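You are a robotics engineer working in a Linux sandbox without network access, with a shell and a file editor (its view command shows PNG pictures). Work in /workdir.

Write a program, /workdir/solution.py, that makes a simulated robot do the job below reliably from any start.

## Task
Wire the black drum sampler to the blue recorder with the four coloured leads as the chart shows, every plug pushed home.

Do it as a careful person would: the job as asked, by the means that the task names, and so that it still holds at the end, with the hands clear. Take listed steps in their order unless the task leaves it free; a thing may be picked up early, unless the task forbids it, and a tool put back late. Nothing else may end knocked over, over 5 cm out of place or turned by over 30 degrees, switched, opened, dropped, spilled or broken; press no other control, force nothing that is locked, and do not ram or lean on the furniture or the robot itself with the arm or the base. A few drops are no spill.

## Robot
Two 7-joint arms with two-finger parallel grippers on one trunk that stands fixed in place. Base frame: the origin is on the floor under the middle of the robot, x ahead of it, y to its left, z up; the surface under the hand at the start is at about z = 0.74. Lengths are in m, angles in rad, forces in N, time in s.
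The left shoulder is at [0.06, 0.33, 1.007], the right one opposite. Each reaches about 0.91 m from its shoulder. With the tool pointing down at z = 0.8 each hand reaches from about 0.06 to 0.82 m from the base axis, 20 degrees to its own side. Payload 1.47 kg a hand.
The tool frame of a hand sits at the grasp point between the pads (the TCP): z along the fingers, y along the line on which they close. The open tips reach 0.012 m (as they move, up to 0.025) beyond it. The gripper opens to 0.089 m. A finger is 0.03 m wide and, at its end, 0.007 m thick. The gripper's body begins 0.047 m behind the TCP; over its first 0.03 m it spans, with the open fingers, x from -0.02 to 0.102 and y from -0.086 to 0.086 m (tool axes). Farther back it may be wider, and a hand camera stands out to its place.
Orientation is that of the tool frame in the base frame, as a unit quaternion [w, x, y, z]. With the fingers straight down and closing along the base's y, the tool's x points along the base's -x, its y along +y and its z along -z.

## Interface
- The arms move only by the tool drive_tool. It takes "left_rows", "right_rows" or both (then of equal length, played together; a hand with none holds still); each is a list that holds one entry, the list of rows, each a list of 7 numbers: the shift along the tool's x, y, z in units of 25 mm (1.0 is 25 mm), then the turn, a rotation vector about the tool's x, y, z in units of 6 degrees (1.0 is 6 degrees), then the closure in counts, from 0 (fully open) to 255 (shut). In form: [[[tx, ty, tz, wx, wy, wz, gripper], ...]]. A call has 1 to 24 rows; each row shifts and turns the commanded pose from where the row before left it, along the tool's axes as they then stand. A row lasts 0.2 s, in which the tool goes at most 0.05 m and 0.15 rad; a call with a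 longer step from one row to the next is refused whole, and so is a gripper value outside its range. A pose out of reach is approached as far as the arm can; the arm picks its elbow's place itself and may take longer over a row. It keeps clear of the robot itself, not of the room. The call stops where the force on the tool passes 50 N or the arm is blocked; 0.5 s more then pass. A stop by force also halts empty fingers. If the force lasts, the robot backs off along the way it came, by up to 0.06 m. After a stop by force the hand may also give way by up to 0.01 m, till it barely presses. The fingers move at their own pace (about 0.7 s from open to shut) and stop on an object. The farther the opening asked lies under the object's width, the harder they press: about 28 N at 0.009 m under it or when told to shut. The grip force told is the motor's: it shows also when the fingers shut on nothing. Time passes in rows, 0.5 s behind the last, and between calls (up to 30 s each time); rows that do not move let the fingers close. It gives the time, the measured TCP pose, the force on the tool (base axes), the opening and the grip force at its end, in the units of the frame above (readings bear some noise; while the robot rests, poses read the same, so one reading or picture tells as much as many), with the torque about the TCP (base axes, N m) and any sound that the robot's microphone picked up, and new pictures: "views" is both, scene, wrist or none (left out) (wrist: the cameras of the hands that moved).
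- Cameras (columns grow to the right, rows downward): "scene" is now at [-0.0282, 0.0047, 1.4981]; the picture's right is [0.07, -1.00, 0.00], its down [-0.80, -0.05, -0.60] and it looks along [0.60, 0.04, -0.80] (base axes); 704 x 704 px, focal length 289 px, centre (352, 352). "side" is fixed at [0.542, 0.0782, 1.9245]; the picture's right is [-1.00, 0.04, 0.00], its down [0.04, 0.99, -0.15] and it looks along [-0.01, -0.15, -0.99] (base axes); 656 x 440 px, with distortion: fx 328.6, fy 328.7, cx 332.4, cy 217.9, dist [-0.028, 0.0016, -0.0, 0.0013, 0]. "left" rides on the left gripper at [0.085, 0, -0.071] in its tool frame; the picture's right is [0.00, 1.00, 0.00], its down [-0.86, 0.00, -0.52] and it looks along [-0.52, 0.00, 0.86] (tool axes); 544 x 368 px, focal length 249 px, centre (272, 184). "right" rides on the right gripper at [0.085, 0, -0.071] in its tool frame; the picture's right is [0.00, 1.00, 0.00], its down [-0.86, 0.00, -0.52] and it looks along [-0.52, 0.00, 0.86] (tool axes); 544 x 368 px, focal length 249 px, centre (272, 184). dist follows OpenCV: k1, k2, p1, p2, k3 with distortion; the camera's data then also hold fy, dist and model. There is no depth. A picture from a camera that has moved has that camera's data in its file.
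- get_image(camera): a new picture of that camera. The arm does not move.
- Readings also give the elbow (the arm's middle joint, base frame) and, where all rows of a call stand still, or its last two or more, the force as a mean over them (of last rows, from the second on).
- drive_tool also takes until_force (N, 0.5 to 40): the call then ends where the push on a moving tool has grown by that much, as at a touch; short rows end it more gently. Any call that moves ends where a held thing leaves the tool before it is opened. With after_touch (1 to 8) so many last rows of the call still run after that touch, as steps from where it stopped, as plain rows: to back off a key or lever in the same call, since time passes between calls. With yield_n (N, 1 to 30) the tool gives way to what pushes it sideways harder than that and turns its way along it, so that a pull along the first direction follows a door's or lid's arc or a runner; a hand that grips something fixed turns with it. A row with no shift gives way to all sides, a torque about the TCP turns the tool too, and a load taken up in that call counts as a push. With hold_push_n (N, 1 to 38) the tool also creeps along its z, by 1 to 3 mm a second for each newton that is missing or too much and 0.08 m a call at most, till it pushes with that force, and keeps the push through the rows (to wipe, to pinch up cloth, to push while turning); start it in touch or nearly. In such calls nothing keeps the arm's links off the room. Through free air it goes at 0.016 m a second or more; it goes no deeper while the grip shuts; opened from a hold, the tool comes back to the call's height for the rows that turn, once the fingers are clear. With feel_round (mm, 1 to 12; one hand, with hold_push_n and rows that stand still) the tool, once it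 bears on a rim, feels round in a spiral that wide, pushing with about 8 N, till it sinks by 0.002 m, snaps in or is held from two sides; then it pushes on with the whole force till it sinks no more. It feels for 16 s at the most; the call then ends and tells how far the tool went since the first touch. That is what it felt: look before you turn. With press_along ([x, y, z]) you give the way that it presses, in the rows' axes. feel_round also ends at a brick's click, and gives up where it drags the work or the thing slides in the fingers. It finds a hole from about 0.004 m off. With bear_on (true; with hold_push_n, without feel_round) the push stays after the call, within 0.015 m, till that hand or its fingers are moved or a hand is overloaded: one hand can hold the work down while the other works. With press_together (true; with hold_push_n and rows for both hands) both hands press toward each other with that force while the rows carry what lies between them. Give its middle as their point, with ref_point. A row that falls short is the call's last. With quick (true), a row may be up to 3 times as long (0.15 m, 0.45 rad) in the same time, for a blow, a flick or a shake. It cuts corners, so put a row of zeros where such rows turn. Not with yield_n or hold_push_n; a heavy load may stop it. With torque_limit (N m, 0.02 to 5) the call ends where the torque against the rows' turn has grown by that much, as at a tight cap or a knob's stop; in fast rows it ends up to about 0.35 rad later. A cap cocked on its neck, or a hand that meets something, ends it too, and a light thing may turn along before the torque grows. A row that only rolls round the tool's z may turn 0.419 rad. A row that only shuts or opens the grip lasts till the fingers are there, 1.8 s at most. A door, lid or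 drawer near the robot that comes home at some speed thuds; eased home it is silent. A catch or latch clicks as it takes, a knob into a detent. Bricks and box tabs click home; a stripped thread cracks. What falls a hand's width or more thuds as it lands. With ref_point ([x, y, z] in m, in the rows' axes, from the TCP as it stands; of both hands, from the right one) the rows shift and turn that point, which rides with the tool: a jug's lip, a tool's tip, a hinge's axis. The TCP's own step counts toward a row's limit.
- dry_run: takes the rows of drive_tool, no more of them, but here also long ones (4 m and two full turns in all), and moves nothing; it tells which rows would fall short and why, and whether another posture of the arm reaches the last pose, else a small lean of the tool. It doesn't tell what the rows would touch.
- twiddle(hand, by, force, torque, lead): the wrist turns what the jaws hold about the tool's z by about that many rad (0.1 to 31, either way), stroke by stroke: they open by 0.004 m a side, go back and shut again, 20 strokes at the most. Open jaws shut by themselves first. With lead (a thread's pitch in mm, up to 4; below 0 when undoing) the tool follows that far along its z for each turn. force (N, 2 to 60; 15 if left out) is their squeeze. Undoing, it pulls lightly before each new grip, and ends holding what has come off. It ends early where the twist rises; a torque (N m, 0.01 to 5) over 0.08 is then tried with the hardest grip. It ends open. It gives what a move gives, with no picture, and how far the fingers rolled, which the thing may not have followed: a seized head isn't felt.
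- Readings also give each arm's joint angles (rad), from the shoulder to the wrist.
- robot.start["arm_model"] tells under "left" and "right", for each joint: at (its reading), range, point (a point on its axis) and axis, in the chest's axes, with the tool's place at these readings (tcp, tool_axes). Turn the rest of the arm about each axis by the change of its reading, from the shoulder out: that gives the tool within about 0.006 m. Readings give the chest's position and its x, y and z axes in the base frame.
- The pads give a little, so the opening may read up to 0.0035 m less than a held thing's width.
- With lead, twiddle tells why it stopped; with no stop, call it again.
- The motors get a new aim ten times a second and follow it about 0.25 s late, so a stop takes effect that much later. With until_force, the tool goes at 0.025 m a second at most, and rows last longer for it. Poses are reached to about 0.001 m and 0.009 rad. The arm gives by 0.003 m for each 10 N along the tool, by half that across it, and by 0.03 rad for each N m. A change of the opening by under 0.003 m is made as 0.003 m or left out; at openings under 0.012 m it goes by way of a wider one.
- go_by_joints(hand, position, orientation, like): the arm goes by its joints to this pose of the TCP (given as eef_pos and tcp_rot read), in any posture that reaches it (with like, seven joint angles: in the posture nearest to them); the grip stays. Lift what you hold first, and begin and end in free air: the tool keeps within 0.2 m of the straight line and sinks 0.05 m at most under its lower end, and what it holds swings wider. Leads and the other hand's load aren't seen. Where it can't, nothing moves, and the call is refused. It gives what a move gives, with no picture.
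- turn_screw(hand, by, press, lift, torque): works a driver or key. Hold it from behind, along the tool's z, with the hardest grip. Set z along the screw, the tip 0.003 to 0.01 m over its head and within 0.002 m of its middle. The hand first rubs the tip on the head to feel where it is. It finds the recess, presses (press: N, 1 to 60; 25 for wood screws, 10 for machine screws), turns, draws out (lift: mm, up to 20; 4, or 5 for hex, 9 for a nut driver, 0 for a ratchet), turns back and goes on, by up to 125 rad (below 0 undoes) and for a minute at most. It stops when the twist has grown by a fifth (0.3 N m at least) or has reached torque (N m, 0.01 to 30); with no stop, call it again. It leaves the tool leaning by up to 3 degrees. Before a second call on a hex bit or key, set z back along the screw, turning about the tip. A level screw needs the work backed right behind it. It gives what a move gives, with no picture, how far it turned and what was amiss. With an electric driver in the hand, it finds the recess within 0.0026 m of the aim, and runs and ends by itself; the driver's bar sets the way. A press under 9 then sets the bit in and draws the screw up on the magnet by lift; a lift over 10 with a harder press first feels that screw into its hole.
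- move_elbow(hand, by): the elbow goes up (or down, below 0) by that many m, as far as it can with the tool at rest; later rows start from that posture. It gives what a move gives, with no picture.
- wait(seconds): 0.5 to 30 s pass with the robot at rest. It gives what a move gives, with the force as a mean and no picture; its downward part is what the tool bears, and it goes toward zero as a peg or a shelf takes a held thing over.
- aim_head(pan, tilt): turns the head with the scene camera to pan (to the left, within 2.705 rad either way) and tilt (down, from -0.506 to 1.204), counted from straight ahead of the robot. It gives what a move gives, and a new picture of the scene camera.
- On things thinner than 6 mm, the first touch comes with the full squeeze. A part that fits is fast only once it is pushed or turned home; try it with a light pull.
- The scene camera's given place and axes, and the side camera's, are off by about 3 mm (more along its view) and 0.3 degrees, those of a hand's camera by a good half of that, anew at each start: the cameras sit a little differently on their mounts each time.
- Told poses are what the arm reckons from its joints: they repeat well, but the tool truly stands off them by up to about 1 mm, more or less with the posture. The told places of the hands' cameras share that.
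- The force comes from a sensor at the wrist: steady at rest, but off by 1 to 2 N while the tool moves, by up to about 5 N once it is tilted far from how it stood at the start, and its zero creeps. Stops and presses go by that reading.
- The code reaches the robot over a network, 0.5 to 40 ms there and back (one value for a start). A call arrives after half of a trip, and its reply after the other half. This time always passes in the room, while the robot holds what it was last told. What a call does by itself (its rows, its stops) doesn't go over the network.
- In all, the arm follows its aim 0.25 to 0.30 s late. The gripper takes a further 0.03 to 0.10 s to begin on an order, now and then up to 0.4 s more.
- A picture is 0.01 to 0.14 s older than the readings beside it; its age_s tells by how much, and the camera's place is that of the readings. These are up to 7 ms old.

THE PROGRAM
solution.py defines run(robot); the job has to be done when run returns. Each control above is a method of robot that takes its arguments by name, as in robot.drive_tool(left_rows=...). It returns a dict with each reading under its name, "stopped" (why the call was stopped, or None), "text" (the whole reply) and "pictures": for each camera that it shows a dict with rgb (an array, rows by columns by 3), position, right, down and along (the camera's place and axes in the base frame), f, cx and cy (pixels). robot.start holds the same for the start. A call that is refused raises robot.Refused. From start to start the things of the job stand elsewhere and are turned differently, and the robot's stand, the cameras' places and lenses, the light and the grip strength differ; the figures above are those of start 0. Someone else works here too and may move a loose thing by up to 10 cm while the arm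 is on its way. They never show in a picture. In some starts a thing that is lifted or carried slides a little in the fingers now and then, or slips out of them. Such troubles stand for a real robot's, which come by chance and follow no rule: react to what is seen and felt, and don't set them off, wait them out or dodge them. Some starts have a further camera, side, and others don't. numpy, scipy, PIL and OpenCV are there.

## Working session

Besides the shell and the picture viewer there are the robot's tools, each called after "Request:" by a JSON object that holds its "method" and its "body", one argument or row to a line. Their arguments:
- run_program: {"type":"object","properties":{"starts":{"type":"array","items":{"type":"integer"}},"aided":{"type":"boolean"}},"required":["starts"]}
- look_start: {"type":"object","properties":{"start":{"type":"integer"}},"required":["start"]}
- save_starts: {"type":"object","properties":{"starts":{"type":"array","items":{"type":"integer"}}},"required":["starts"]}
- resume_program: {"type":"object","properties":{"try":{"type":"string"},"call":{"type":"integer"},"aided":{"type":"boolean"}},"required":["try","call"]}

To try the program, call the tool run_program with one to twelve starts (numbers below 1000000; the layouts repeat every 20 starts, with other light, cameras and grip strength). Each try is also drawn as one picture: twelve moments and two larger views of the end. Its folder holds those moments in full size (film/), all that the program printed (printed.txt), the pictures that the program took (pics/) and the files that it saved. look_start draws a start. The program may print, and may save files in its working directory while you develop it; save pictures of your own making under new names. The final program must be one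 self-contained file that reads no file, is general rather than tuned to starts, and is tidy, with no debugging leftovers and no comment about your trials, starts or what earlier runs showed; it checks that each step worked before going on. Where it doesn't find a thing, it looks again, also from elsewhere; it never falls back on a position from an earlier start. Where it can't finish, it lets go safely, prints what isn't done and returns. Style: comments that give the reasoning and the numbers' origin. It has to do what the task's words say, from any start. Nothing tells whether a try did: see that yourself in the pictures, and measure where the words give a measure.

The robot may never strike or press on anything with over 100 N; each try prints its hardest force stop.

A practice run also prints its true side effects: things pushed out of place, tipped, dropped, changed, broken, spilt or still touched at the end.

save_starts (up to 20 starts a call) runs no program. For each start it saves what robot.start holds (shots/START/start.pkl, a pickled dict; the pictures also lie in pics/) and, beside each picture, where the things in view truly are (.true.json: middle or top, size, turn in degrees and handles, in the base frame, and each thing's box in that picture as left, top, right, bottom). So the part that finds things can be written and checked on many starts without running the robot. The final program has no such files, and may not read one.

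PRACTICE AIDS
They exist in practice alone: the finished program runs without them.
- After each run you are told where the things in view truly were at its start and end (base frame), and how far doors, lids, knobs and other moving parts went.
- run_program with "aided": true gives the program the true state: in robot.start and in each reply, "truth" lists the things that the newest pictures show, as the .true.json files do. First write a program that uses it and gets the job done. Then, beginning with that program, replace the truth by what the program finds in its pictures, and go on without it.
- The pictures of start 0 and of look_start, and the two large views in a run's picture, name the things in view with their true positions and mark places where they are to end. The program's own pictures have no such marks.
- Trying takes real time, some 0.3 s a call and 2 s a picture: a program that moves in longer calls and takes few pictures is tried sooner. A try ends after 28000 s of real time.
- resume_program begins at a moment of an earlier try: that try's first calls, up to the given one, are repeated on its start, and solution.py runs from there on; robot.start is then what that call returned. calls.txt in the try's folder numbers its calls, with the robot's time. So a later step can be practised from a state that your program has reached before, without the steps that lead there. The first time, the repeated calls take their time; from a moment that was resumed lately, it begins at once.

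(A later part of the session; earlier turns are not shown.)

View /workdir/tmp/o.png

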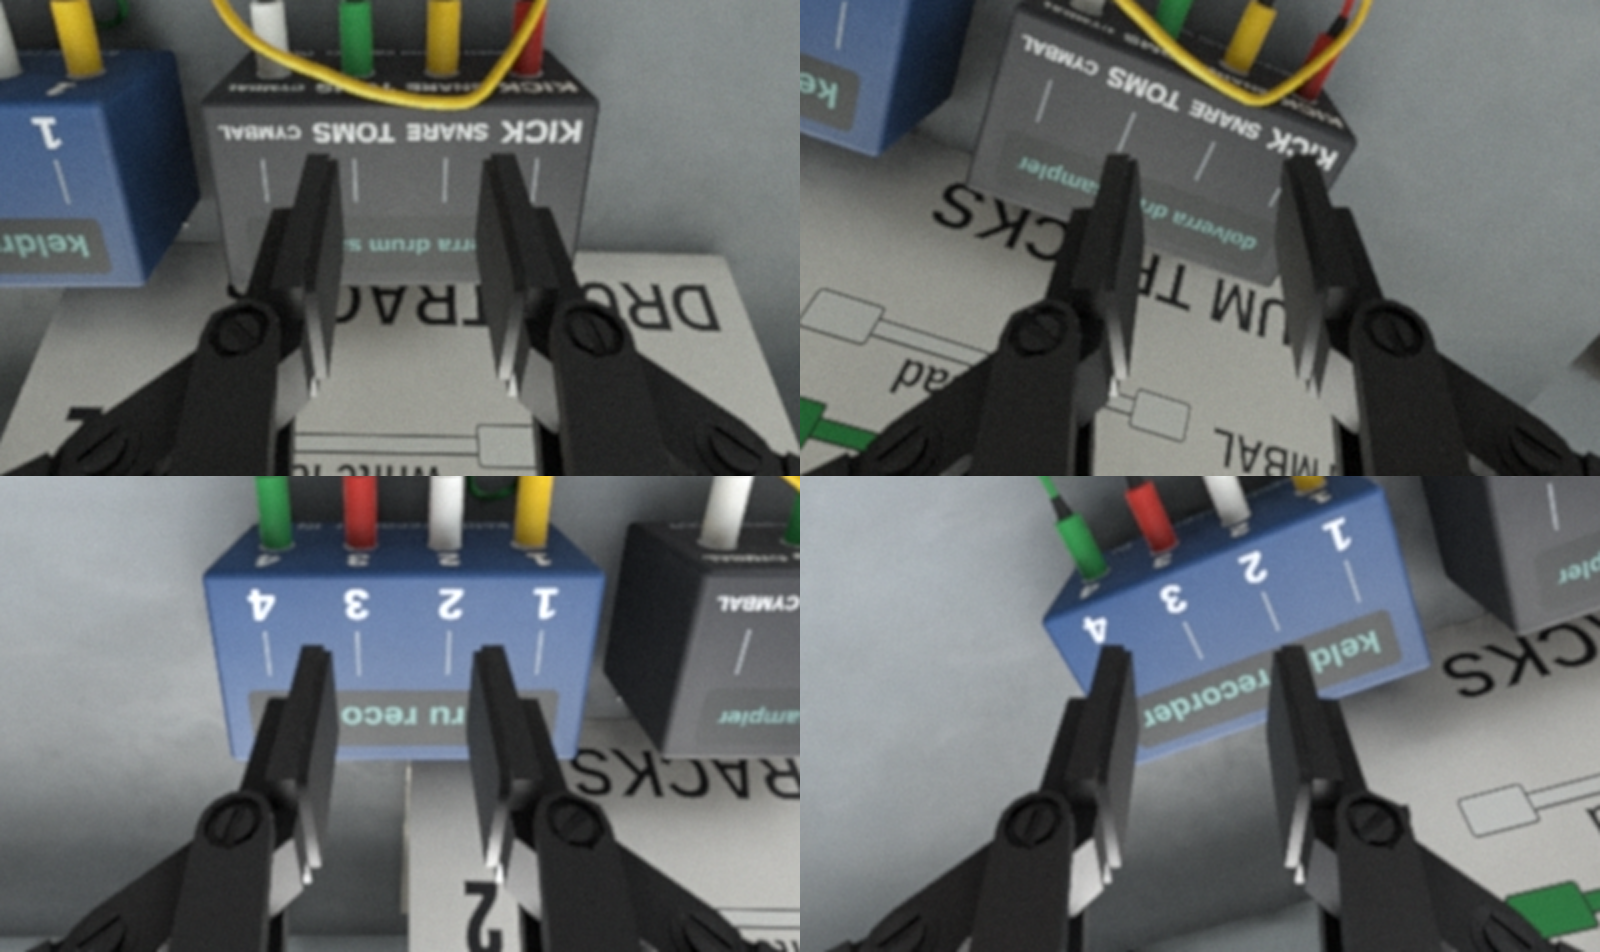

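```bash
cd /workdir && md5sum solution.py && sed -n 400,680p solution.py
```

```text
7bc00b063900dc869330e9917c55d09e  solution.py


class Plug:
    """A plug that lies on the table: the middle of its barrel, the way its pin points, and the map that shows it."""

    def __init__(self, colour, middle, yaw, table, score=0.0):
        self.colour, self.middle, self.yaw, self.table, self.score = colour, middle, wrap(yaw), table, score

    def at(self, along):
        """The point of its axis so far from its tail."""
        return self.middle + (along - BARREL_MIDDLE) * heading(self.yaw)

    def moved(self, pivot, shift, turn):
        """The plug turned about a point, and shifted."""
        middle = pivot + shift + Rotation.from_rotvec(turn * Z).apply(self.middle - pivot)
        return Plug(self.colour, middle, self.yaw + turn, self.table)

    def solid(self):
        return block(self.at(0), self.yaw, (0, PLUG_LENGTH), (-BARREL_R, BARREL_R), (-BARREL_R, BARREL_R))


class TableMap:
    """A picture straightened onto the plugs' level, a millimetre to the pixel, and what is where in it.

    The layers run from 0 to 1: two for each lead's colour, and "dark" for small black things.
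    """
    STEP = 0.001

    def __init__(self, view, middle, width, depth, hiding):
        self.grid = plane_grid(np.array([*middle[:2], PLUG_Z]), -Y, -X, width, depth, self.STEP)
        self.eye = view.position
        hidden = np.zeros(view.rgb.shape[:2], np.uint8)
        for solid in hiding:
            outline = cv2.convexHull(np.clip(view.project(solid.corners), -5000, 5000).astype(np.int32))
            cv2.fillConvexPoly(hidden, outline, 1)
        seen = view.sees(self.grid) & (view.sample(self.grid, hidden) == 0)
        rgb = view.sample(self.grid)
        # A median over three barrel widths gives the table's colour, in light and in shade.
        table = cv2.medianBlur(np.clip(rgb, 0, 255).astype(np.uint8), 41) + np.float32(1)
        layers = {**self._coloured(rgb, table), **self._white(rgb, table.mean(-1), view.sample(self.grid, view.burnt)),
                  "dark": ramp(rgb.max(-1) / table.mean(-1), 0.78, 0.38), "seen": 1.0}
        self.layers = {name: (layer * seen).astype(np.float32) for name, layer in layers.items()}

    @staticmethod
    def _coloured(rgb, table):
        tint, table_tint, layers = tints(rgb), tints(table), {}
        glare = ramp(rgb.max(-1) / np.minimum(table.max(-1), 225), 1.0, 1.1)
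        for colour, span in TINT_RANGE.items():
            plain = layers[colour + " cord"] = ramp(tint[colour], *span)
            # Glare pales up to 9 mm of a barrel's width, and may leave a white streak in it.
            pale = ramp(tint[colour] - table_tint[colour], 0.02, 0.07) * cv2.dilate(plain, disc(19))
            filled = cv2.morphologyEx(np.maximum(plain, pale), cv2.MORPH_CLOSE, disc(9))
            layers[colour] = np.maximum(plain, glare * filled)
        return layers

    @staticmethod
    def _white(rgb, table, burnt):
        grey = cv2.GaussianBlur(rgb.mean(-1), (0, 0), 0.7)
        colourless = ramp(np.ptp(rgb, axis=-1) / (grey + 12), 0.4, 0.25)
        # In bright light the white runs into the camera's limit and has less to spare.  Where the
        # table is burnt out as well, only its shadow sets a barrel off.
        spare = np.clip(0.45 * (255 / table - 1), 0.08, 0.22)
        white = np.maximum(ramp((grey / table - 1) / spare, 0.2, 1.0), burnt)
        # A white cord outshines both its sides; a bright patch of table beside a shadow doesn't.
        sides = cv2.morphologyEx(grey, cv2.MORPH_OPEN, disc(11)) + 1
        cord = ramp((grey / sides - 1) / spare, 0.3, 0.8) * np.maximum(ramp(grey / table, 0.95, 1.05), burnt)
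        return {"white": white * colourless, "white cord": cord * colourless}

    def read(self, layer, points):
        """A layer's values at these places (x, y)."""
        offset = (self.grid[0, 0, :2] - points[..., :2]) / self.STEP
        return ndimage.map_coordinates(self.layers[layer], np.moveaxis(offset, -1, 0), order=1)

    def shows(self, plug):
        """Whether the place of this plug is in plain view."""
        return self.read("seen", np.array([plug.at(s) for s in np.linspace(-0.02, BARREL_END + 0.01, 8)])).min() > 0.9

    def patch(self, layer, poses, along, across, rounded=True):
        """A layer at these mm along and across each pose (x, y, yaw): [pose, across, along].

        A rounded thing looks the wider the more it is seen from its side, and the patch widens with it.
        """
        x, y, yaw = np.atleast_2d(poses).T[:, :, None, None]
        a, b = np.array(np.meshgrid(along, across)) * 0.001
        if rounded:
            aside = (self.eye[1] - y) * np.cos(yaw) - (self.eye[0] - x) * np.sin(yaw)
            b = b * np.hypot(1, aside / (self.eye[2] - PLUG_Z))
        points = [x + a * np.cos(yaw) - b * np.sin(yaw), y + a * np.sin(yaw) + b * np.cos(yaw)]
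        return self.read(layer, np.stack(points, -1))

    def likeness(self, colour, poses):
        """How like a plug the map is with the barrel's middle at each pose; 1 at best."""
        def mean(layer, along, across):
            return self.patch(layer, poses, along, across).mean((1, 2))

        # The colour ends at the barrel's flanks and corners.  The clearer side counts most, since the
        # lead's other plug, or burnt-out table, may lie against the other.
        beyond = np.sort([mean(colour, np.linspace(-14, 14, 5), (9 * side, 11 * side))
                          + 0.5 * mean(colour, (-25, -22, 22, 25), (6 * side,)) for side in (-1, 1)], axis=0)
        barrel = mean(colour, np.linspace(-16, 16, 9), (-5, -4, 0, 4, 5)) - 0.8 * beyond[0] - 0.2 * beyond[1]
        # The relief is black and narrow, though its shadow may lie on one side.
        relief = (mean("dark", (-27, -24.5, -22), (-1.5, 0, 1.5))
                  - np.minimum(mean("dark", (-27, -24), (-8,)), mean("dark", (-27, -24), (8,))))
        cord = self.patch(colour, poses, (-38, -42, -46), np.linspace(-8, 8, 11)).max(1).mean(1)
        return ramp(barrel, 0.2, 1.0) * ramp(relief, 0.15, 0.7) * (0.7 + 0.3 * cord)

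    def centred(self, colour, pose):
        """The pose moved onto the middle line of barrel and relief, and along it till the relief is in its place."""
        across, along = np.arange(-10, 10.1, 0.5), np.arange(-35, 15.1, 1.0)
        for _ in range(3):
            body = self.patch(colour, pose, along, across)[0]
            relief = self.patch("dark", pose, along, across)[0] ** 2 * (np.abs(across) < 5)[:, None]
            mass = np.where(along < -21, relief * (along > -28), body * (along > -15)) + 1e-6
            slope, side = np.polyfit(along, across @ mass / mass.sum(0), 1, w=np.sqrt(mass.sum(0)))
            # No light hides the relief's black, nor does a barrel's shadow reach its middle line.
            black = ramp(relief[np.abs(across) < 2].min(0), 0.05, 0.3) * (along < -11) + 1e-6
            ahead = along @ black / black.sum() + 1000 * (BARREL_MIDDLE - RELIEF_END / 2)
            shift = ahead * heading(pose[2]) + side * heading(pose[2] + np.pi / 2)
            pose = pose + (*shift[:2] * 0.001, slope)
        return pose

    def plugs(self):
        """The plugs that show, the clearest first."""
        return distinct(plug for colour in COLOURS for plug in self._candidates(colour))

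    def _candidates(self, colour):
        # A 9 mm mean keeps a barrel and loses a cord.
        thick = cv2.blur(cv2.blur(self.layers[colour], (9, 9)), (5, 5))
        alone = thick - cv2.blur(self.layers[colour], (33, 33))
        by_relief = cv2.dilate(self.layers["dark"], np.ones((65, 65))) > 0.6
        peaks = (alone == ndimage.maximum_filter(alone, 13)) & (alone > 0.2) & by_relief
        for seed in self.grid[peaks][np.argsort(-alone[peaks])[:40]]:
            poses = np.array([[*(seed + shift * heading(yaw))[:2], yaw]
                              for yaw in np.arange(0, 2 * np.pi, np.pi / 18) for shift in np.arange(-4, 5) * 0.003])
            scores = self.likeness(colour, poses)
            if scores.max() > 0.6 * PLUG_SCORE:
                pose = self.centred(colour, poses[scores.argmax()])
                score = self.likeness(colour, pose)[0]
                # Centring goes astray where part of the plug is hidden.
                pose = pose if score > 0.6 * scores.max() else poses[scores.argmax()]
                if max(score, scores.max()) > PLUG_SCORE:
                    yield Plug(colour, np.array([*pose[:2], PLUG_Z]), pose[2], self, max(score, scores.max()))

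    def ridge(self, colour, poses, along):
        """How like a cord the map is over this stretch (mm) of each pose's line; 1 at best."""
        lines = self.patch(colour + " cord", poses, along, (-6, -1, 0, 1, 6)).mean(2)
        return lines[:, 1:4].mean(1) - lines[:, [0, 4]].min(1)

    def shown_at(self, points):
        """Where points in space show in the map: what lies higher, farther from the camera."""
        return self.eye + (points - self.eye) * (PLUG_Z - self.eye[2]) / (points[..., 2:] - self.eye[2])

    def cord(self, colour, tail, yaw):
        """Follows a cord from the tail of a plug that points along yaw, for as long as it shows plainly.

        Returns (length from the tail, point, yaw of the way back to the tail) at every second step.
        """
        points, yaw = [self.shown_at(tail)], yaw + np.pi
        turns = np.linspace(-0.6, 0.6, 25)
        while len(points) * CORD_STEP < CORD_LENGTH:
            # Looking 20 mm ahead bridges a cord that lies across.
            scores = self.ridge(colour, [(*points[-1][:2], yaw + turn) for turn in turns], np.arange(4, 21, 2))
            best = np.argmax(scores - 0.15 * np.abs(turns))
            if scores[best] < 0.15:
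                break
            yaw += turns[best]
            points.append(points[-1] + CORD_STEP * heading(yaw))
        return [(CORD_STEP * i, points[i], bearing(points[i - 2] - points[i + 2]))
                for i in range(4, len(points) - 2, 2)]

    def cord_near(self, colour, point, yaw, reach):
        """This point moved aside, by so much at most, onto a cord that runs about along yaw; and the cord's yaw.

        The point is None if there is no such cord.
        """
        poses = np.array([(*(point + aside * heading(yaw + np.pi / 2))[:2], yaw + turn)
                          for aside in np.arange(-reach, reach + 1e-4, 0.001) for turn in np.linspace(-0.4, 0.4, 9)])
        scores = self.ridge(colour, poses, np.arange(-14, 15, 2))
        x, y, yaw = poses[scores.argmax()]
        return np.array([x, y, point[2]]) if scores.max() > 0.25 else None, yaw

    def clutter(self, colour, points, yaw, inner, outer):
        """The most that other leads cover of two strips, as long as a finger is wide, beside any of these points."""
        across = np.linspace(inner, outer, 8) * 1000
        poses = [(x, y, yaw) for x, y, _ in self.shown_at(points)]
        strips = poses, np.linspace(-18, 18, 19), np.append(-across, across)
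        return sum(self.patch(other + " cord", *strips, rounded=False).mean((1, 2)).max()
                   for other in COLOURS if other != colour)


def distinct(plugs):
    """Of plugs that share a barrel or a relief only the clearest; the clearest first."""
    kept = []
    for plug in sorted(plugs, key=lambda p: -p.score):
        if all(np.linalg.norm(plug.at(along) - other.at(along)) > 0.011
               for other in kept for along in (RELIEF_END / 2, BARREL_MIDDLE)):
            kept.append(plug)
    return kept


# ---------------------------------------------------------------------------------------------
# A plug in the fingers, and the jack before it

# The mix of red, green and blue in which a lead stands out from black, metal and the blue panel.
# It leaves some weight to white, for the glare on a barrel.
PAINT = {"red": (1, -0.7, 0), "yellow": (1, 0, -0.7), "green": (-0.35, 1, -0.35), "white": (1, 0, 0)}


def measure_plug(view, tail, forward, aside, colour):
    """Compares a held plug with where it is believed to be (its tail's place, and two of its axes).

    Goes by the two sharpest edges: where the cord meets the relief, and the barrel's front.
    Returns how far the plug has slid forward, how much longer it looks (it tilts up, or is
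    nearer) and how far aside it shows; or None if it isn't there.
    """
    step = 0.00025
    along, across = np.arange(-0.02, 0.08, step), np.arange(-0.012, 0.012 + step / 2, step)
    rgb = view.sample(tail + along[None, :, None] * forward + across[:, None, None] * aside)
    paint = np.maximum(rgb @ PAINT[colour], 0)
    paint = np.log(paint + 0.1 * np.percentile(paint, 90) + 5)
    eye = view.position - tail

    def middle(low, high):
        """Halfway between the barrel's two sides, over this stretch."""
        slope = ndimage.gaussian_filter1d(paint[:, (along > low) & (along < high)].mean(1), 2, order=1)
        paired = np.abs(across[None] - across[:, None] - 2 * BARREL_R) < 0.0016
        sides = np.argmax(np.where(paired, slope[:, None] - slope[None], -np.inf))
        return across[list(np.unravel_index(sides, paired.shape))].mean()

    def edge(lines, up, low, high):
        """The steepest fall, forward, along these lines, for an edge this far over the plug's axis."""
        places = along - up * (along - eye @ forward) / (eye @ np.cross(forward, aside))
        fall = -ndimage.gaussian_filter1d(paint[lines].mean(0), 3, order=1) * 0.003 / step
        best = np.argmax(np.where((places > low) & (places < high), fall, -np.inf))
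        return places[best], fall[best]

    # The cord is met on the plug's middle line, the barrel's front on both sides of the pin.
    off_middle = np.abs(across - middle(0.018, 0.045))
    rear, rear_fall = edge(off_middle < 0.0016, CORD_R, -0.013, 0.011)
    front, front_fall = edge(np.abs(off_middle - 0.004) < 0.001, 0.0057,
                             rear + BARREL_END - 0.012, rear + BARREL_END + 0.012)
    # Even under glare, a true edge takes a quarter or more off the paint (0.3 in its logarithm).
    if min(rear_fall, front_fall) < 0.2:
        return None
    # The sides are sharpest at the barrel's rear, which is nearest to the camera and free of glare.
    return (rear + front - BARREL_END) / 2, front - rear - BARREL_END, middle(rear + 0.018, rear + 0.028)


def ring_over_pin(view, jack, yaw):
    """Where on the panel the ring shows, within 7 mm of this jack's place; or None."""
    step, half = 0.00025, 40
    # The straightened picture leans with the hand, so that the pin always comes from below.
    aside = view.axes[0] - (view.axes[0] @ heading(yaw)) * heading(yaw)
    aside /= np.linalg.norm(aside)
    grid = plane_grid(jack, aside, np.cross(aside, heading(yaw)), 0.034, 0.034, step)
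    down, across = np.mgrid[-half:half + 1, -half:half + 1] * step
    radius = np.hypot(down, across)
    # The pin hides the ring's foot, and the fingers come close to its sides.
    shown = (radius < 0.01) & (np.abs(across) < RING_R) & ((down < 0.001) | (np.abs(across) > 0.005))
    score = cv2.matchTemplate(view.sample(grid)[..., 0], ring_shape(radius), cv2.TM_CCOEFF_NORMED,
                              mask=shown.astype(np.float32))
    row, column = np.unravel_index(np.argmax(np.nan_to_num(score)), score.shape)
    return grid[row + half, column + half] if score[row, column] > 0.6 else None


# ---------------------------------------------------------------------------------------------
# A hand

SNAG = 8   # ends a careful move; the force reads up to 2 N off in motion, and more as the tool leans


class Trouble(Exception):
    """A step did not go as planned.  The hand lets go, and the plug is looked for anew."""


class Moved(Exception):
    """From close by, things don't lie as the plan took them to."""


def tool_rotation(yaw, pitch=0.0, roll=0.0):
    """Fingers down, the camera behind them as seen along yaw; pitch leans their tips forward."""
```

Request:
{"method": "run_program", "body": {
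  "starts": [241,242,243,244,246,249,250,251,260,265,267,268]
}}

```text
start 241: the program ran to its end; ended at 717 s after 450 calls; force stops 0; side effects: none; picture: runs/068_start241/film.png
truly, at the start (base frame, m): red lead middle [0.562, 0.445, 0.743]; red plug middle [0.709, 0.438, 0.747], turned -104.0 degrees; red plug middle [0.696, 0.384, 0.747], turned -104.0 degrees; yellow lead middle [0.586, -0.217, 0.743]; yellow plug middle [0.732, -0.234, 0.747], turned -107.0 degrees; yellow plug middle [0.716, -0.287, 0.747], turned -107.0 degrees; green lead middle [0.515, 0.208, 0.743]; green plug middle [0.645, 0.277, 0.747], turned -73.0 degrees; green plug middle [0.662, 0.223, 0.747], turned -73.0 degrees; white lead middle [0.67, -0.337, 0.743]; white plug middle [0.812, -0.376, 0.747], turned -116.0 degrees; white plug middle [0.787, -0.426, 0.747], turned -116.0 degrees; black pickup middle [0.516, -0.66, 0.755], turned -90.0 degrees; gold pickup middle [0.516, -0.75, 0.755], turned -90.0 degrees; pickup ring middle [0.626, -0.66, 0.744], turned -90.0 degrees; pickup ring middle [0.626, -0.75, 0.744], turned -90.0 degrees
truly, at the end (base frame, m): red lead middle [0.534, 0.025, 0.77]; red plug middle [0.633, -0.125, 0.785], turned -91.0 degrees; red plug middle [0.633, 0.165, 0.785], turned -90.0 degrees; yellow lead middle [0.585, 0.071, 0.76]; yellow plug middle [0.633, 0.125, 0.785], turned -89.0 degrees; yellow plug middle [0.633, -0.045, 0.785], turned -90.0 degrees; green lead middle [0.58, -0.053, 0.768]; green plug middle [0.633, 0.085, 0.785], turned -89.0 degrees; green plug middle [0.633, -0.165, 0.785], turned -90.0 degrees; white lead middle [0.506, -0.017, 0.768]; white plug middle [0.633, -0.085, 0.785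], turned -90.0 degrees; white plug middle [0.633, 0.045, 0.785], turned -90.0 degrees; black pickup middle [0.516, -0.66, 0.755], turned -90.0 degrees; gold pickup middle [0.516, -0.75, 0.755], turned -90.0 degrees; pickup ring middle [0.626, -0.66, 0.744], turned -90.0 degrees; pickup ring middle [0.626, -0.75, 0.744], turned -90.0 degrees

start 242: the program ran to its end; ended at 1201 s after 746 calls; force stops 0; side effects: none; picture: runs/068_start242/film.png
truly, at the start (base frame, m): red lead middle [0.443, 0.352, 0.743]; red plug middle [0.589, 0.369, 0.747], turned -94.0 degrees; red plug middle [0.585, 0.313, 0.747], turned -94.0 degrees; yellow lead middle [0.405, -0.24, 0.743]; yellow plug middle [0.55, -0.269, 0.747], turned -112.0 degrees; yellow plug middle [0.529, -0.321, 0.747], turned -112.0 degrees; green lead middle [0.417, 0.186, 0.743]; green plug middle [0.558, 0.226, 0.747], turned -85.0 degrees; green plug middle [0.563, 0.171, 0.747], turned -85.0 degrees; white lead middle [0.538, -0.354, 0.743]; white plug middle [0.672, -0.29, 0.747], turned -103.0 degrees; white plug middle [0.659, -0.344, 0.747], turned -103.0 degrees
truly, at the end (base frame, m): red lead middle [0.429, -0.026, 0.776]; red plug middle [0.533, -0.175, 0.785], turned -90.0 degrees; red plug middle [0.533, 0.115, 0.785], turned -90.0 degrees; yellow lead middle [0.416, -0.007, 0.758]; yellow plug middle [0.533, -0.095, 0.785], turned -90.0 degrees; yellow plug middle [0.533, 0.075, 0.785], turned -90.0 degrees; green lead middle [0.431, -0.092, 0.764]; green plug middle [0.533, -0.215, 0.785], turned -91.0 degrees; green plug middle [0.533, 0.035, 0.785], turned -89.0 degrees; white lead middle [0.426, -0.06, 0.782]; white plug middle [0.533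, -0.005, 0.785], turned 90.0 degrees; white plug middle [0.533, -0.135, 0.785], turned -90.0 degrees; black pickup middle [0.416, -0.71, 0.755], turned -90.0 degrees; pickup ring middle [0.526, -0.71, 0.744], turned -90.0 degrees; gold pickup middle [0.416, -0.8, 0.755], turned -90.0 degrees; pickup ring middle [0.526, -0.8, 0.744], turned -90.0 degrees
truly, parts that move: second window handle turns from 0 (shut) to 90 (open) degrees: 0 at the start, 0 to 0 on the way, 0 at the end
white lead: the lead is caught, or its way out of reach; trying again
white lead: the lead is caught, or its way out of reach; trying again
white lead: the lead is caught, or its way out of reach; trying again
white lead: the lead is caught, or its way out of reach; trying again
white lead: the fingers did not get down to the table; trying again

start 243: the program ran to its end; ended at 659 s after 423 calls; force stops 0; side effects: none; picture: runs/068_start243/film.png
truly, at the start (base frame, m): red lead middle [0.452, 0.474, 0.741]; red plug middle [0.59, 0.421, 0.747], turned -122.0 degrees; red plug middle [0.56, 0.374, 0.747], turned -122.0 degrees; yellow lead middle [0.452, -0.198, 0.743]; yellow plug middle [0.597, -0.225, 0.747], turned -111.0 degrees; yellow plug middle [0.576, -0.277, 0.747], turned -111.0 degrees; green lead middle [0.521, 0.335, 0.743]; green plug middle [0.666, 0.315, 0.747], turned -109.0 degrees; green plug middle [0.648, 0.262, 0.747], turned -109.0 degrees; white lead middle [0.476, -0.388, 0.743]; white plug middle [0.617, -0.346, 0.747], turned -84.0 degrees; white plug middle [0.622, -0.402, 0.747], turned -84.0 degrees
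truly, at the end (base frame, m): red lead middle [0.507, 0.01, 0.768]; red plug middle [0.583, 0.165, 0.785], turned -90.0 degrees; red plug middle [0.583, -0.125, 0.785], turned -90.0 degrees; yellow lead middle [0.533, 0.074, 0.758]; yellow plug middle [0.583, 0.125, 0.785], turned -90.0 degrees; yellow plug middle [0.583, -0.045, 0.785], turned -90.0 degrees; green lead middle [0.49, -0.043, 0.759]; green plug middle [0.583, -0.165, 0.785], turned -90.0 degrees; green plug middle [0.583, 0.085, 0.785], turned -90.0 degrees; white lead middle [0.456, -0.02, 0.765]; white plug middle [0.583, -0.085, 0.785], turned -90.0 degrees; white plug middle [0.583, 0.045, 0.785], turned -90.0 degrees; black pickup middle [0.466, -0.66, 0.755], turned -90.0 degrees; gold pickup middle [0.466, -0.75, 0.755], turned -90.0 degrees; pickup ring middle [0.576, -0.66, 0.744], turned -90.0 degrees; pickup ring middle [0.576, -0.75, 0.744], turned -90.0 degrees

start 244: the program ran to its end; ended at 837 s after 541 calls; force stops 0; side effects: none; picture: runs/068_start244/film.png
truly, at the start (base frame, m): red lead middle [0.418, 0.379, 0.743]; red plug middle [0.564, 0.397, 0.747], turned -94.0 degrees; red plug middle [0.56, 0.341, 0.747], turned -94.0 degrees; yellow lead middle [0.569, -0.245, 0.743]; yellow plug middle [0.711, -0.209, 0.747], turned -87.0 degrees; yellow plug middle [0.715, -0.264, 0.747], turned -87.0 degrees; green lead middle [0.389, 0.275, 0.743]; green plug middle [0.535, 0.291, 0.747], turned -95.0 degrees; green plug middle [0.531, 0.235, 0.747], turned -95.0 degrees; white lead middle [0.454, -0.363, 0.743]; white plug middle [0.598, -0.396, 0.747], turned -114.0 degrees; white plug middle [0.575, -0.447, 0.747], turned -114.0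 degrees
truly, at the end (base frame, m): red lead middle [0.454, 0.022, 0.77]; red plug middle [0.533, -0.125, 0.785], turned -90.0 degrees; red plug middle [0.533, 0.165, 0.785], turned -90.0 degrees; yellow lead middle [0.437, 0.016, 0.778]; yellow plug middle [0.533, 0.125, 0.785], turned -90.0 degrees; yellow plug middle [0.533, -0.045, 0.785], turned -90.0 degrees; green lead middle [0.433, -0.035, 0.773]; green plug middle [0.533, -0.165, 0.785], turned -91.0 degrees; green plug middle [0.533, 0.085, 0.785], turned -90.0 degrees; white lead middle [0.43, 0.027, 0.771]; white plug middle [0.533, 0.045, 0.785], turned -90.0 degrees; white plug middle [0.533, -0.085, 0.785], turned -90.0 degrees; black pickup middle [0.416, -0.66, 0.755], turned -90.0 degrees; pickup ring middle [0.526, -0.66, 0.744], turned -90.0 degrees; gold pickup middle [0.416, -0.75, 0.755], turned -90.0 degrees; pickup ring middle [0.526, -0.75, 0.744], turned -90.0 degrees
truly, parts that move: second window handle turns from 0 (shut) to 90 (open) degrees: 0 at the start, 0 to 0 on the way, 0 at the end
yellow lead: no way was found to take the plug; trying again
yellow lead: no way was found to take the plug; trying again
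yellow lead: no way was found to take the plug; trying again
yellow lead: no way was found to take the plug; trying again
yellow lead: the fingers shut on nothing; trying again
yellow lead: no way was found to take the plug; trying again
yellow lead: no way was found to take the plug; trying again

start 246: the program ran to its end; ended at 690 s after 448 calls; force stops 0; side effects: none; picture: runs/068_start246/film.png
truly, at the start (base frame, m): red lead middle [0.406, 0.223, 0.743]; red plug middle [0.534, 0.297, 0.747], turned -71.0 degrees; red plug middle [0.552, 0.244, 0.747], turned -71.0 degrees; yellow lead middle [0.469, -0.363, 0.743]; yellow plug middle [0.616, -0.356, 0.747], turned -98.0 degrees; yellow plug middle [0.608, -0.411, 0.747], turned -98.0 degrees; green lead middle [0.381, 0.127, 0.743]; green plug middle [0.513, 0.193, 0.747], turned -74.0 degrees; green plug middle [0.528, 0.139, 0.747], turned -74.0 degrees; white lead middle [0.387, -0.576, 0.743]; white plug middle [0.507, -0.491, 0.747], turned -65.0 degrees; white plug middle [0.53, -0.542, 0.747], turned -65.0 degrees; wiring chart middle [0.728, 0.025, 0.873], turned -90.0 degrees
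truly, at the end (base frame, m): red lead middle [0.383, -0.073, 0.772]; red plug middle [0.483, -0.225, 0.785], turned -91.0 degrees; red plug middle [0.483, 0.065, 0.785], turned -90.0 degrees; yellow lead middle [0.366, -0.061, 0.759]; yellow plug middle [0.483, -0.145, 0.785], turned -90.0 degrees; yellow plug middle [0.483, 0.025, 0.785], turned -90.0 degrees; green lead middle [0.427, -0.152, 0.767]; green plug middle [0.483, -0.015, 0.785], turned -90.0 degrees; green plug middle [0.483, -0.265, 0.785], turned -90.0 degrees; white lead middle [0.357, -0.119, 0.767]; white plug middle [0.483, -0.185, 0.785], turned -90.0 degrees; white plug middle [0.483, -0.055, 0.785], turned -90.0 degrees; black pickup middle [0.366, -0.76, 0.755], turned -90.0 degrees; pickup ring middle [0.476, -0.76, 0.744], turned -90.0 degrees; gold pickup middle [0.366, -0.85, 0.755], turned -90.0 degrees; tailpiece middle [0.596, -0.79, 0.746], turned -90.0 degrees
truly, parts that move: second window handle turns from 0 (shut) to 90 (open) degrees: 0 at the start, 0 to 0 on the way, 0 at the end

start 249: the program ran to its end; ended at 656 s after 425 calls; force stops 0; side effects: none; picture: runs/068_start249/film.png
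truly, at the start (base frame, m): red lead middle [0.58, 0.457, 0.743]; red plug middle [0.722, 0.496, 0.747], turned -85.0 degrees; red plug middle [0.727, 0.44, 0.747], turned -85.0 degrees; yellow lead middle [0.379, -0.12, 0.742]; yellow plug middle [0.52, -0.081, 0.747], turned -85.0 degrees; yellow plug middle [0.525, -0.136, 0.747], turned -85.0 degrees; green lead middle [0.449, 0.375, 0.743]; green plug middle [0.591, 0.338, 0.747], turned -115.0 degrees; green plug middle [0.568, 0.288, 0.747], turned -115.0 degrees; white lead middle [0.453, -0.396, 0.743]; white plug middle [0.586, -0.333, 0.747], turned -75.0 degrees; white plug middle [0.6, -0.387, 0.747], turned -75.0 degrees
truly, at the end (base frame, m): red lead middle [0.474, 0.071, 0.778]; red plug middle [0.583, -0.075, 0.785], turned -90.0 degrees; red plug middle [0.583, 0.215, 0.785], turned -90.0 degrees; yellow lead middle [0.466, 0.09, 0.759]; yellow plug middle [0.583, 0.005, 0.785], turned -90.0 degrees; yellow plug middle [0.583, 0.175, 0.785], turned -89.0 degrees; green lead middle [0.481, 0.009, 0.765]; green plug middle [0.583, -0.115, 0.785], turned -91.0 degrees; green plug middle [0.583, 0.135, 0.785], turned -90.0 degrees; white lead middle [0.456, 0.029, 0.763]; white plug middle [0.583, -0.035, 0.785], turned -90.0 degrees; white plug middle [0.583, 0.095, 0.785], turned -90.0 degrees; black pickup middle [0.466, -0.61, 0.755], turned -90.0 degrees; gold pickup middle [0.466, -0.7, 0.755], turned -90.0 degrees; pickup ring middle [0.576, -0.61, 0.744], turned -90.0 degrees; pickup ring middle [0.576, -0.7, 0.744], turned -90.0 degrees

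start 250: the program ran to its end; ended at 714 s after 465 calls; force stops 0; side effects: none; picture: runs/068_start250/film.png
truly, at the start (base frame, m): red lead middle [0.53, 0.584, 0.737]; red plug middle [0.672, 0.543, 0.747], turned -118.0 degrees; red plug middle [0.645, 0.494, 0.747], turned -119.0 degrees; yellow lead middle [0.485, -0.222, 0.742]; yellow plug middle [0.607, -0.139, 0.747], turned -67.0 degrees; yellow plug middle [0.629, -0.19, 0.747], turned -67.0 degrees; green lead middle [0.62, 0.395, 0.743]; green plug middle [0.765, 0.423, 0.747], turned -90.0 degrees; green plug middle [0.764, 0.367, 0.747], turned -90.0 degrees; white lead middle [0.759, -0.26, 0.743]; white plug middle [0.853, -0.147, 0.747], turned -50.0 degrees; white plug middle [0.888, -0.189, 0.747], turned -50.0 degrees; black pickup middle [0.566, -0.56, 0.755], turned -90.0 degrees; gold pickup middle [0.566, -0.65, 0.755], turned -90.0 degrees
truly, at the end (base frame, m): red lead middle [0.604, 0.108, 0.772]; red plug middle [0.683, 0.265, 0.785], turned -90.0 degrees; red plug middle [0.683, -0.025, 0.785], turned -91.0 degrees; yellow lead middle [0.569, 0.139, 0.756]; yellow plug middle [0.683, 0.055, 0.785], turned -90.0 degrees; yellow plug middle [0.683, 0.225, 0.785], turned -89.0 degrees; green lead middle [0.585, 0.059, 0.762]; green plug middle [0.683, -0.065, 0.785], turned -91.0 degrees; green plug middle [0.683, 0.185, 0.785], turned -90.0 degrees; white lead middle [0.556, 0.08, 0.763]; white plug middle [0.683, 0.015, 0.785], turned -90.0 degrees; white plug middle [0.683, 0.145, 0.785], turned -90.0 degrees; black pickup middle [0.566, -0.56, 0.755], turned -90.0 degrees; gold pickup middle [0.566, -0.65, 0.755], turned -90.0 degrees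; pickup ring middle [0.676, -0.56, 0.744], turned -90.0 degrees; pickup ring middle [0.676, -0.65, 0.744], turned -90.0 degrees

start 251: the program ran to its end; ended at 712 s after 466 calls; force stops 0; side effects: none; picture: runs/068_start251/film.png
truly, at the start (base frame, m): red lead middle [0.513, 0.471, 0.743]; red plug middle [0.658, 0.494, 0.747], turned -92.0 degrees; red plug middle [0.656, 0.438, 0.747], turned -92.0 degrees; yellow lead middle [0.495, -0.269, 0.743]; yellow plug middle [0.625, -0.2, 0.747], turned -73.0 degrees; yellow plug middle [0.641, -0.254, 0.747], turned -73.0 degrees; green lead middle [0.308, 0.365, 0.743]; green plug middle [0.451, 0.33, 0.747], turned -114.0 degrees; green plug middle [0.428, 0.28, 0.747], turned -114.0 degrees; white lead middle [0.482, -0.386, 0.743]; white plug middle [0.615, -0.324, 0.747], turned -76.0 degrees; white plug middle [0.629, -0.378, 0.747], turned -76.0 degrees; wiring chart middle [0.722, 0.175, 0.873], turned -90.0 degrees
truly, at the end (base frame, m): red lead middle [0.372, 0.073, 0.778]; red plug middle [0.483, -0.075, 0.785], turned -90.0 degrees; red plug middle [0.483, 0.215, 0.785], turned -90.0 degrees; yellow lead middle [0.365, 0.088, 0.761]; yellow plug middle [0.483, 0.005, 0.785], turned -90.0 degrees; yellow plug middle [0.483, 0.175, 0.785], turned -90.0 degrees; green lead middle [0.383, 0.009, 0.764]; green plug middle [0.483, -0.115, 0.785], turned -91.0 degrees; green plug middle [0.483, 0.135, 0.785], turned -90.0 degrees; white lead middle [0.355, 0.027, 0.763]; white plug middle [0.483, -0.035, 0.785], turned -90.0 degrees; white plug middle [0.483, 0.095, 0.785], turned -89.0 degrees; black pickup middle [0.366, -0.61, 0.755], turned -90.0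 degrees; pickup ring middle [0.476, -0.61, 0.744], turned -90.0 degrees; gold pickup middle [0.366, -0.7, 0.755], turned -90.0 degrees; pickup ring middle [0.476, -0.7, 0.744], turned -90.0 degrees
truly, parts that move: second window handle turns from 0 (shut) to 90 (open) degrees: 0 at the start, 0 to 0 on the way, 0 at the end

start 260: the program ran to its end; ended at 876 s after 572 calls; force stops 0; side effects: none; picture: runs/068_start260/film.png
truly, at the start (base frame, m): red lead middle [0.407, 0.349, 0.743]; red plug middle [0.52, 0.443, 0.747], turned -61.0 degrees; red plug middle [0.547, 0.395, 0.747], turned -61.0 degrees; yellow lead middle [0.619, -0.226, 0.743]; yellow plug middle [0.767, -0.251, 0.747], turned -125.0 degrees; yellow plug middle [0.735, -0.296, 0.747], turned -125.0 degrees; green lead middle [0.478, 0.213, 0.743]; green plug middle [0.604, 0.289, 0.747], turned -70.0 degrees; green plug middle [0.624, 0.237, 0.747], turned -70.0 degrees; white lead middle [0.573, -0.373, 0.743]; white plug middle [0.72, -0.386, 0.747], turned -106.0 degrees; white plug middle [0.705, -0.44, 0.747], turned -106.0 degrees; black pickup middle [0.466, -0.66, 0.755], turned -90.0 degrees; gold pickup middle [0.466, -0.75, 0.755], turned -90.0 degrees; pickup ring middle [0.576, -0.66, 0.744], turned -90.0 degrees; pickup ring middle [0.576, -0.75, 0.744], turned -90.0 degrees
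truly, at the end (base frame, m): red lead middle [0.486, 0.025, 0.771]; red plug middle [0.583, -0.125, 0.785], turned -90.0 degrees; red plug middle [0.583, 0.165, 0.785], turned -90.0 degrees; yellow lead middle [0.458, 0.039, 0.769]; yellow plug middle [0.583, -0.045, 0.785], turned -90.0 degrees; yellow plug middle [0.583, 0.125, 0.785], turned -90.0 degrees; green lead middle [0.525, -0.051, 0.768]; green plug middle [0.583, 0.085, 0.785], turned -90.0 degrees; green plug middle [0.583, -0.165, 0.785], turned -90.0 degrees; white lead middle [0.457, -0.014, 0.769]; white plug middle [0.583, -0.085, 0.785], turned -90.0 degrees; white plug middle [0.583, 0.045, 0.785], turned -90.0 degrees; black pickup middle [0.466, -0.66, 0.755], turned -90.0 degrees; gold pickup middle [0.466, -0.75, 0.755], turned -90.0 degrees; pickup ring middle [0.576, -0.66, 0.744], turned -90.0 degrees; pickup ring middle [0.576, -0.75, 0.744], turned -90.0 degrees
truly, parts that move: second window handle turns from 0 (shut) to 90 (open) degrees: 0 at the start, 0 to 0 on the way, 0 at the end

start 265: the program ran to its end; ended at 1036 s after 667 calls; force stops 0; side effects: none; picture: runs/068_start265/film.png
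truly, at the start (base frame, m): red lead middle [0.535, 0.355, 0.743]; red plug middle [0.666, 0.422, 0.747], turned -74.0 degrees; red plug middle [0.682, 0.368, 0.747], turned -74.0 degrees; yellow lead middle [0.465, -0.303, 0.744]; yellow plug middle [0.604, -0.242, 0.747], turned -76.0 degrees; yellow plug middle [0.607, -0.299, 0.747], turned -75.0 degrees; green lead middle [0.361, 0.278, 0.743]; green plug middle [0.502, 0.319, 0.747], turned -81.0 degrees; green plug middle [0.508, 0.261, 0.747], turned -86.0 degrees; white lead middle [0.396, -0.378, 0.743]; white plug middle [0.534, -0.36, 0.747], turned -97.0 degrees; white plug middle [0.546, -0.412, 0.747], turned -95.0 degrees; wiring chart middle [0.773, 0.107, 0.873], turned -91.0 degrees
truly, at the end (base frame, m): red lead middle [0.426, 0.021, 0.774]; red plug middle [0.533, -0.125, 0.785], turned -90.0 degrees; red plug middle [0.533, 0.165, 0.785], turned -90.0 degrees; yellow lead middle [0.432, 0.004, 0.762]; yellow plug middle [0.533, -0.045, 0.785], turned -90.0 degrees; yellow plug middle [0.533, 0.125, 0.785], turned -90.0 degrees; green lead middle [0.44, -0.053, 0.761]; green plug middle [0.533, -0.165, 0.785], turned -90.0 degrees; green plug middle [0.533, 0.085, 0.785], turned -90.0 degrees; white lead middle [0.435, -0.005, 0.772]; white plug middle [0.533, 0.045, 0.785], turned -91.0 degrees; white plug middle [0.533, -0.085, 0.785], turned -90.0 degrees; black pickup middle [0.416, -0.66, 0.755], turned -90.0 degrees; pickup ring middle [0.526, -0.66, 0.744], turned -90.0 degrees; gold pickup middle [0.416, -0.75, 0.755], turned -90.0 degrees; pickup ring middle [0.526, -0.75, 0.744], turned -90.0 degrees
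truly, parts that move: second window handle turns from 0 (shut) to 90 (open) degrees: 0 at the start, 0 to 0 on the way, 0 at the end
white lead: the fingers did not get down to the table; trying again

start 267: the program ran to its end; ended at 1188 s after 733 calls; force stops 0; side effects: none; picture: runs/068_start267/film.png
truly, at the start (base frame, m): red lead middle [0.585, 0.25, 0.744]; red plug middle [0.703, 0.338, 0.747], turned -64.0 degrees; red plug middle [0.728, 0.288, 0.747], turned -64.0 degrees; yellow lead middle [0.457, -0.369, 0.744]; yellow plug middle [0.597, -0.328, 0.747], turned -85.0 degrees; yellow plug middle [0.604, -0.383, 0.747], turned -85.0 degrees; green lead middle [0.459, 0.21, 0.743]; green plug middle [0.604, 0.185, 0.747], turned -111.0 degrees; green plug middle [0.584, 0.132, 0.747], turned -111.0 degrees; white lead middle [0.591, -0.405, 0.743]; white plug middle [0.738, -0.414, 0.747], turned -105.0 degrees; white plug middle [0.724, -0.468, 0.747], turned -105.0 degrees; black pickup middle [0.466, -0.76, 0.755], turned -90.0 degrees; gold pickup middle [0.466, -0.85, 0.755], turned -90.0 degrees; pickup ring middle [0.576, -0.76, 0.744], turned -90.0 degrees; wiring chart middle [0.828, 0.025, 0.873], turned -90.0 degrees
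truly, at the end (base frame, m): red lead middle [0.49, -0.101, 0.768]; red plug middle [0.583, -0.225, 0.785], turned -90.0 degrees; red plug middle [0.583, 0.065, 0.785], turned -90.0 degrees; yellow lead middle [0.467, -0.054, 0.764]; yellow plug middle [0.583, -0.145, 0.785], turned -90.0 degrees; yellow plug middle [0.583, 0.025, 0.785], turned -90.0 degrees; green lead middle [0.486, -0.139, 0.762]; green plug middle [0.583, -0.265, 0.785], turned -90.0 degrees; green plug middle [0.583, -0.015, 0.785], turned -90.0 degrees; white lead middle [0.468, -0.12, 0.77]; white plug middle [0.583, -0.185, 0.785], turned -90.0 degrees; white plug middle [0.583, -0.055, 0.785], turned -90.0 degrees; black pickup middle [0.466, -0.76, 0.755], turned -90.0 degrees; pickup ring middle [0.576, -0.76, 0.744], turned -90.0 degrees; gold pickup middle [0.466, -0.85, 0.755], turned -90.0 degrees; pickup ring middle [0.576, -0.85, 0.744], turned -90.0 degrees
truly, parts that move: second window handle turns from 0 (shut) to 90 (open) degrees: 0 at the start, 0 to 0 on the way, 0 at the end
white lead: no way was found to take the plug; trying again
white lead: no way was found to take the plug; trying again
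white lead: the fingers did not get down to the table; trying again
white lead: no way was found to take the plug; trying again
white lead: no way was found to take the plug; trying again
white lead: no way was found to take the plug; trying again
white lead: no way was found to take the plug; trying again
white lead: the fingers did not get down to the table; trying again

start 268: the program ran to its end; ended at 1042 s after 720 calls; force stops 0; side effects: none; picture: runs/068_start268/film.png
truly, at the start (base frame, m): red lead middle [0.302, 0.339, 0.742]; red plug middle [0.446, 0.37, 0.747], turned -89.0 degrees; red plug middle [0.447, 0.315, 0.747], turned -89.0 degrees; yellow lead middle [0.547, -0.321, 0.743]; yellow plug middle [0.643, -0.209, 0.747], turned -52.0 degrees; yellow plug middle [0.678, -0.253, 0.747], turned -52.0 degrees; green lead middle [0.415, 0.359, 0.744]; green plug middle [0.557, 0.385, 0.747], turned -87.0 degrees; green plug middle [0.56, 0.329, 0.747], turned -87.0 degrees; white lead middle [0.378, -0.402, 0.743]; white plug middle [0.48, -0.295, 0.747], turned -55.0 degrees; white plug middle [0.512, -0.341, 0.747], turned -54.0 degrees; wiring chart middle [0.734, 0.188, 0.873], turned -90.0 degrees
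truly, at the end (base frame, m): red lead middle [0.416, 0.062, 0.77]; red plug middle [0.483, 0.215, 0.785], turned -89.0 degrees; red plug middle [0.483, -0.075, 0.785], turned -90.0 degrees; yellow lead middle [0.363, 0.088, 0.766]; yellow plug middle [0.483, 0.005, 0.785], turned -90.0 degrees; yellow plug middle [0.483, 0.175, 0.785], turned -90.0 degrees; green lead middle [0.42, -0.01, 0.761]; green plug middle [0.483, -0.115, 0.785], turned -90.0 degrees; green plug middle [0.483, 0.135, 0.785], turned 89.0 degrees; white lead middle [0.357, 0.03, 0.761]; white plug middle [0.483, -0.035, 0.785], turned -90.0 degrees; white plug middle [0.483, 0.095, 0.785], turned -90.0 degrees; black pickup middle [0.366, -0.61, 0.755], turned -90.0 degrees; pickup ring middle [0.476, -0.61, 0.744], turned -90.0 degrees; gold pickup middle [0.366, -0.7, 0.755], turned -90.0 degrees; pickup ring middle [0.476, -0.7, 0.744], turned -90.0 degrees
truly, parts that move: second window handle turns from 0 (shut) to 90 (open) degrees: 0 at the start, 0 to 0 on the way, 0 at the end
red lead: the fingers shut on nothing; trying again
white lead: the fingers did not get down to the table; trying again
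```

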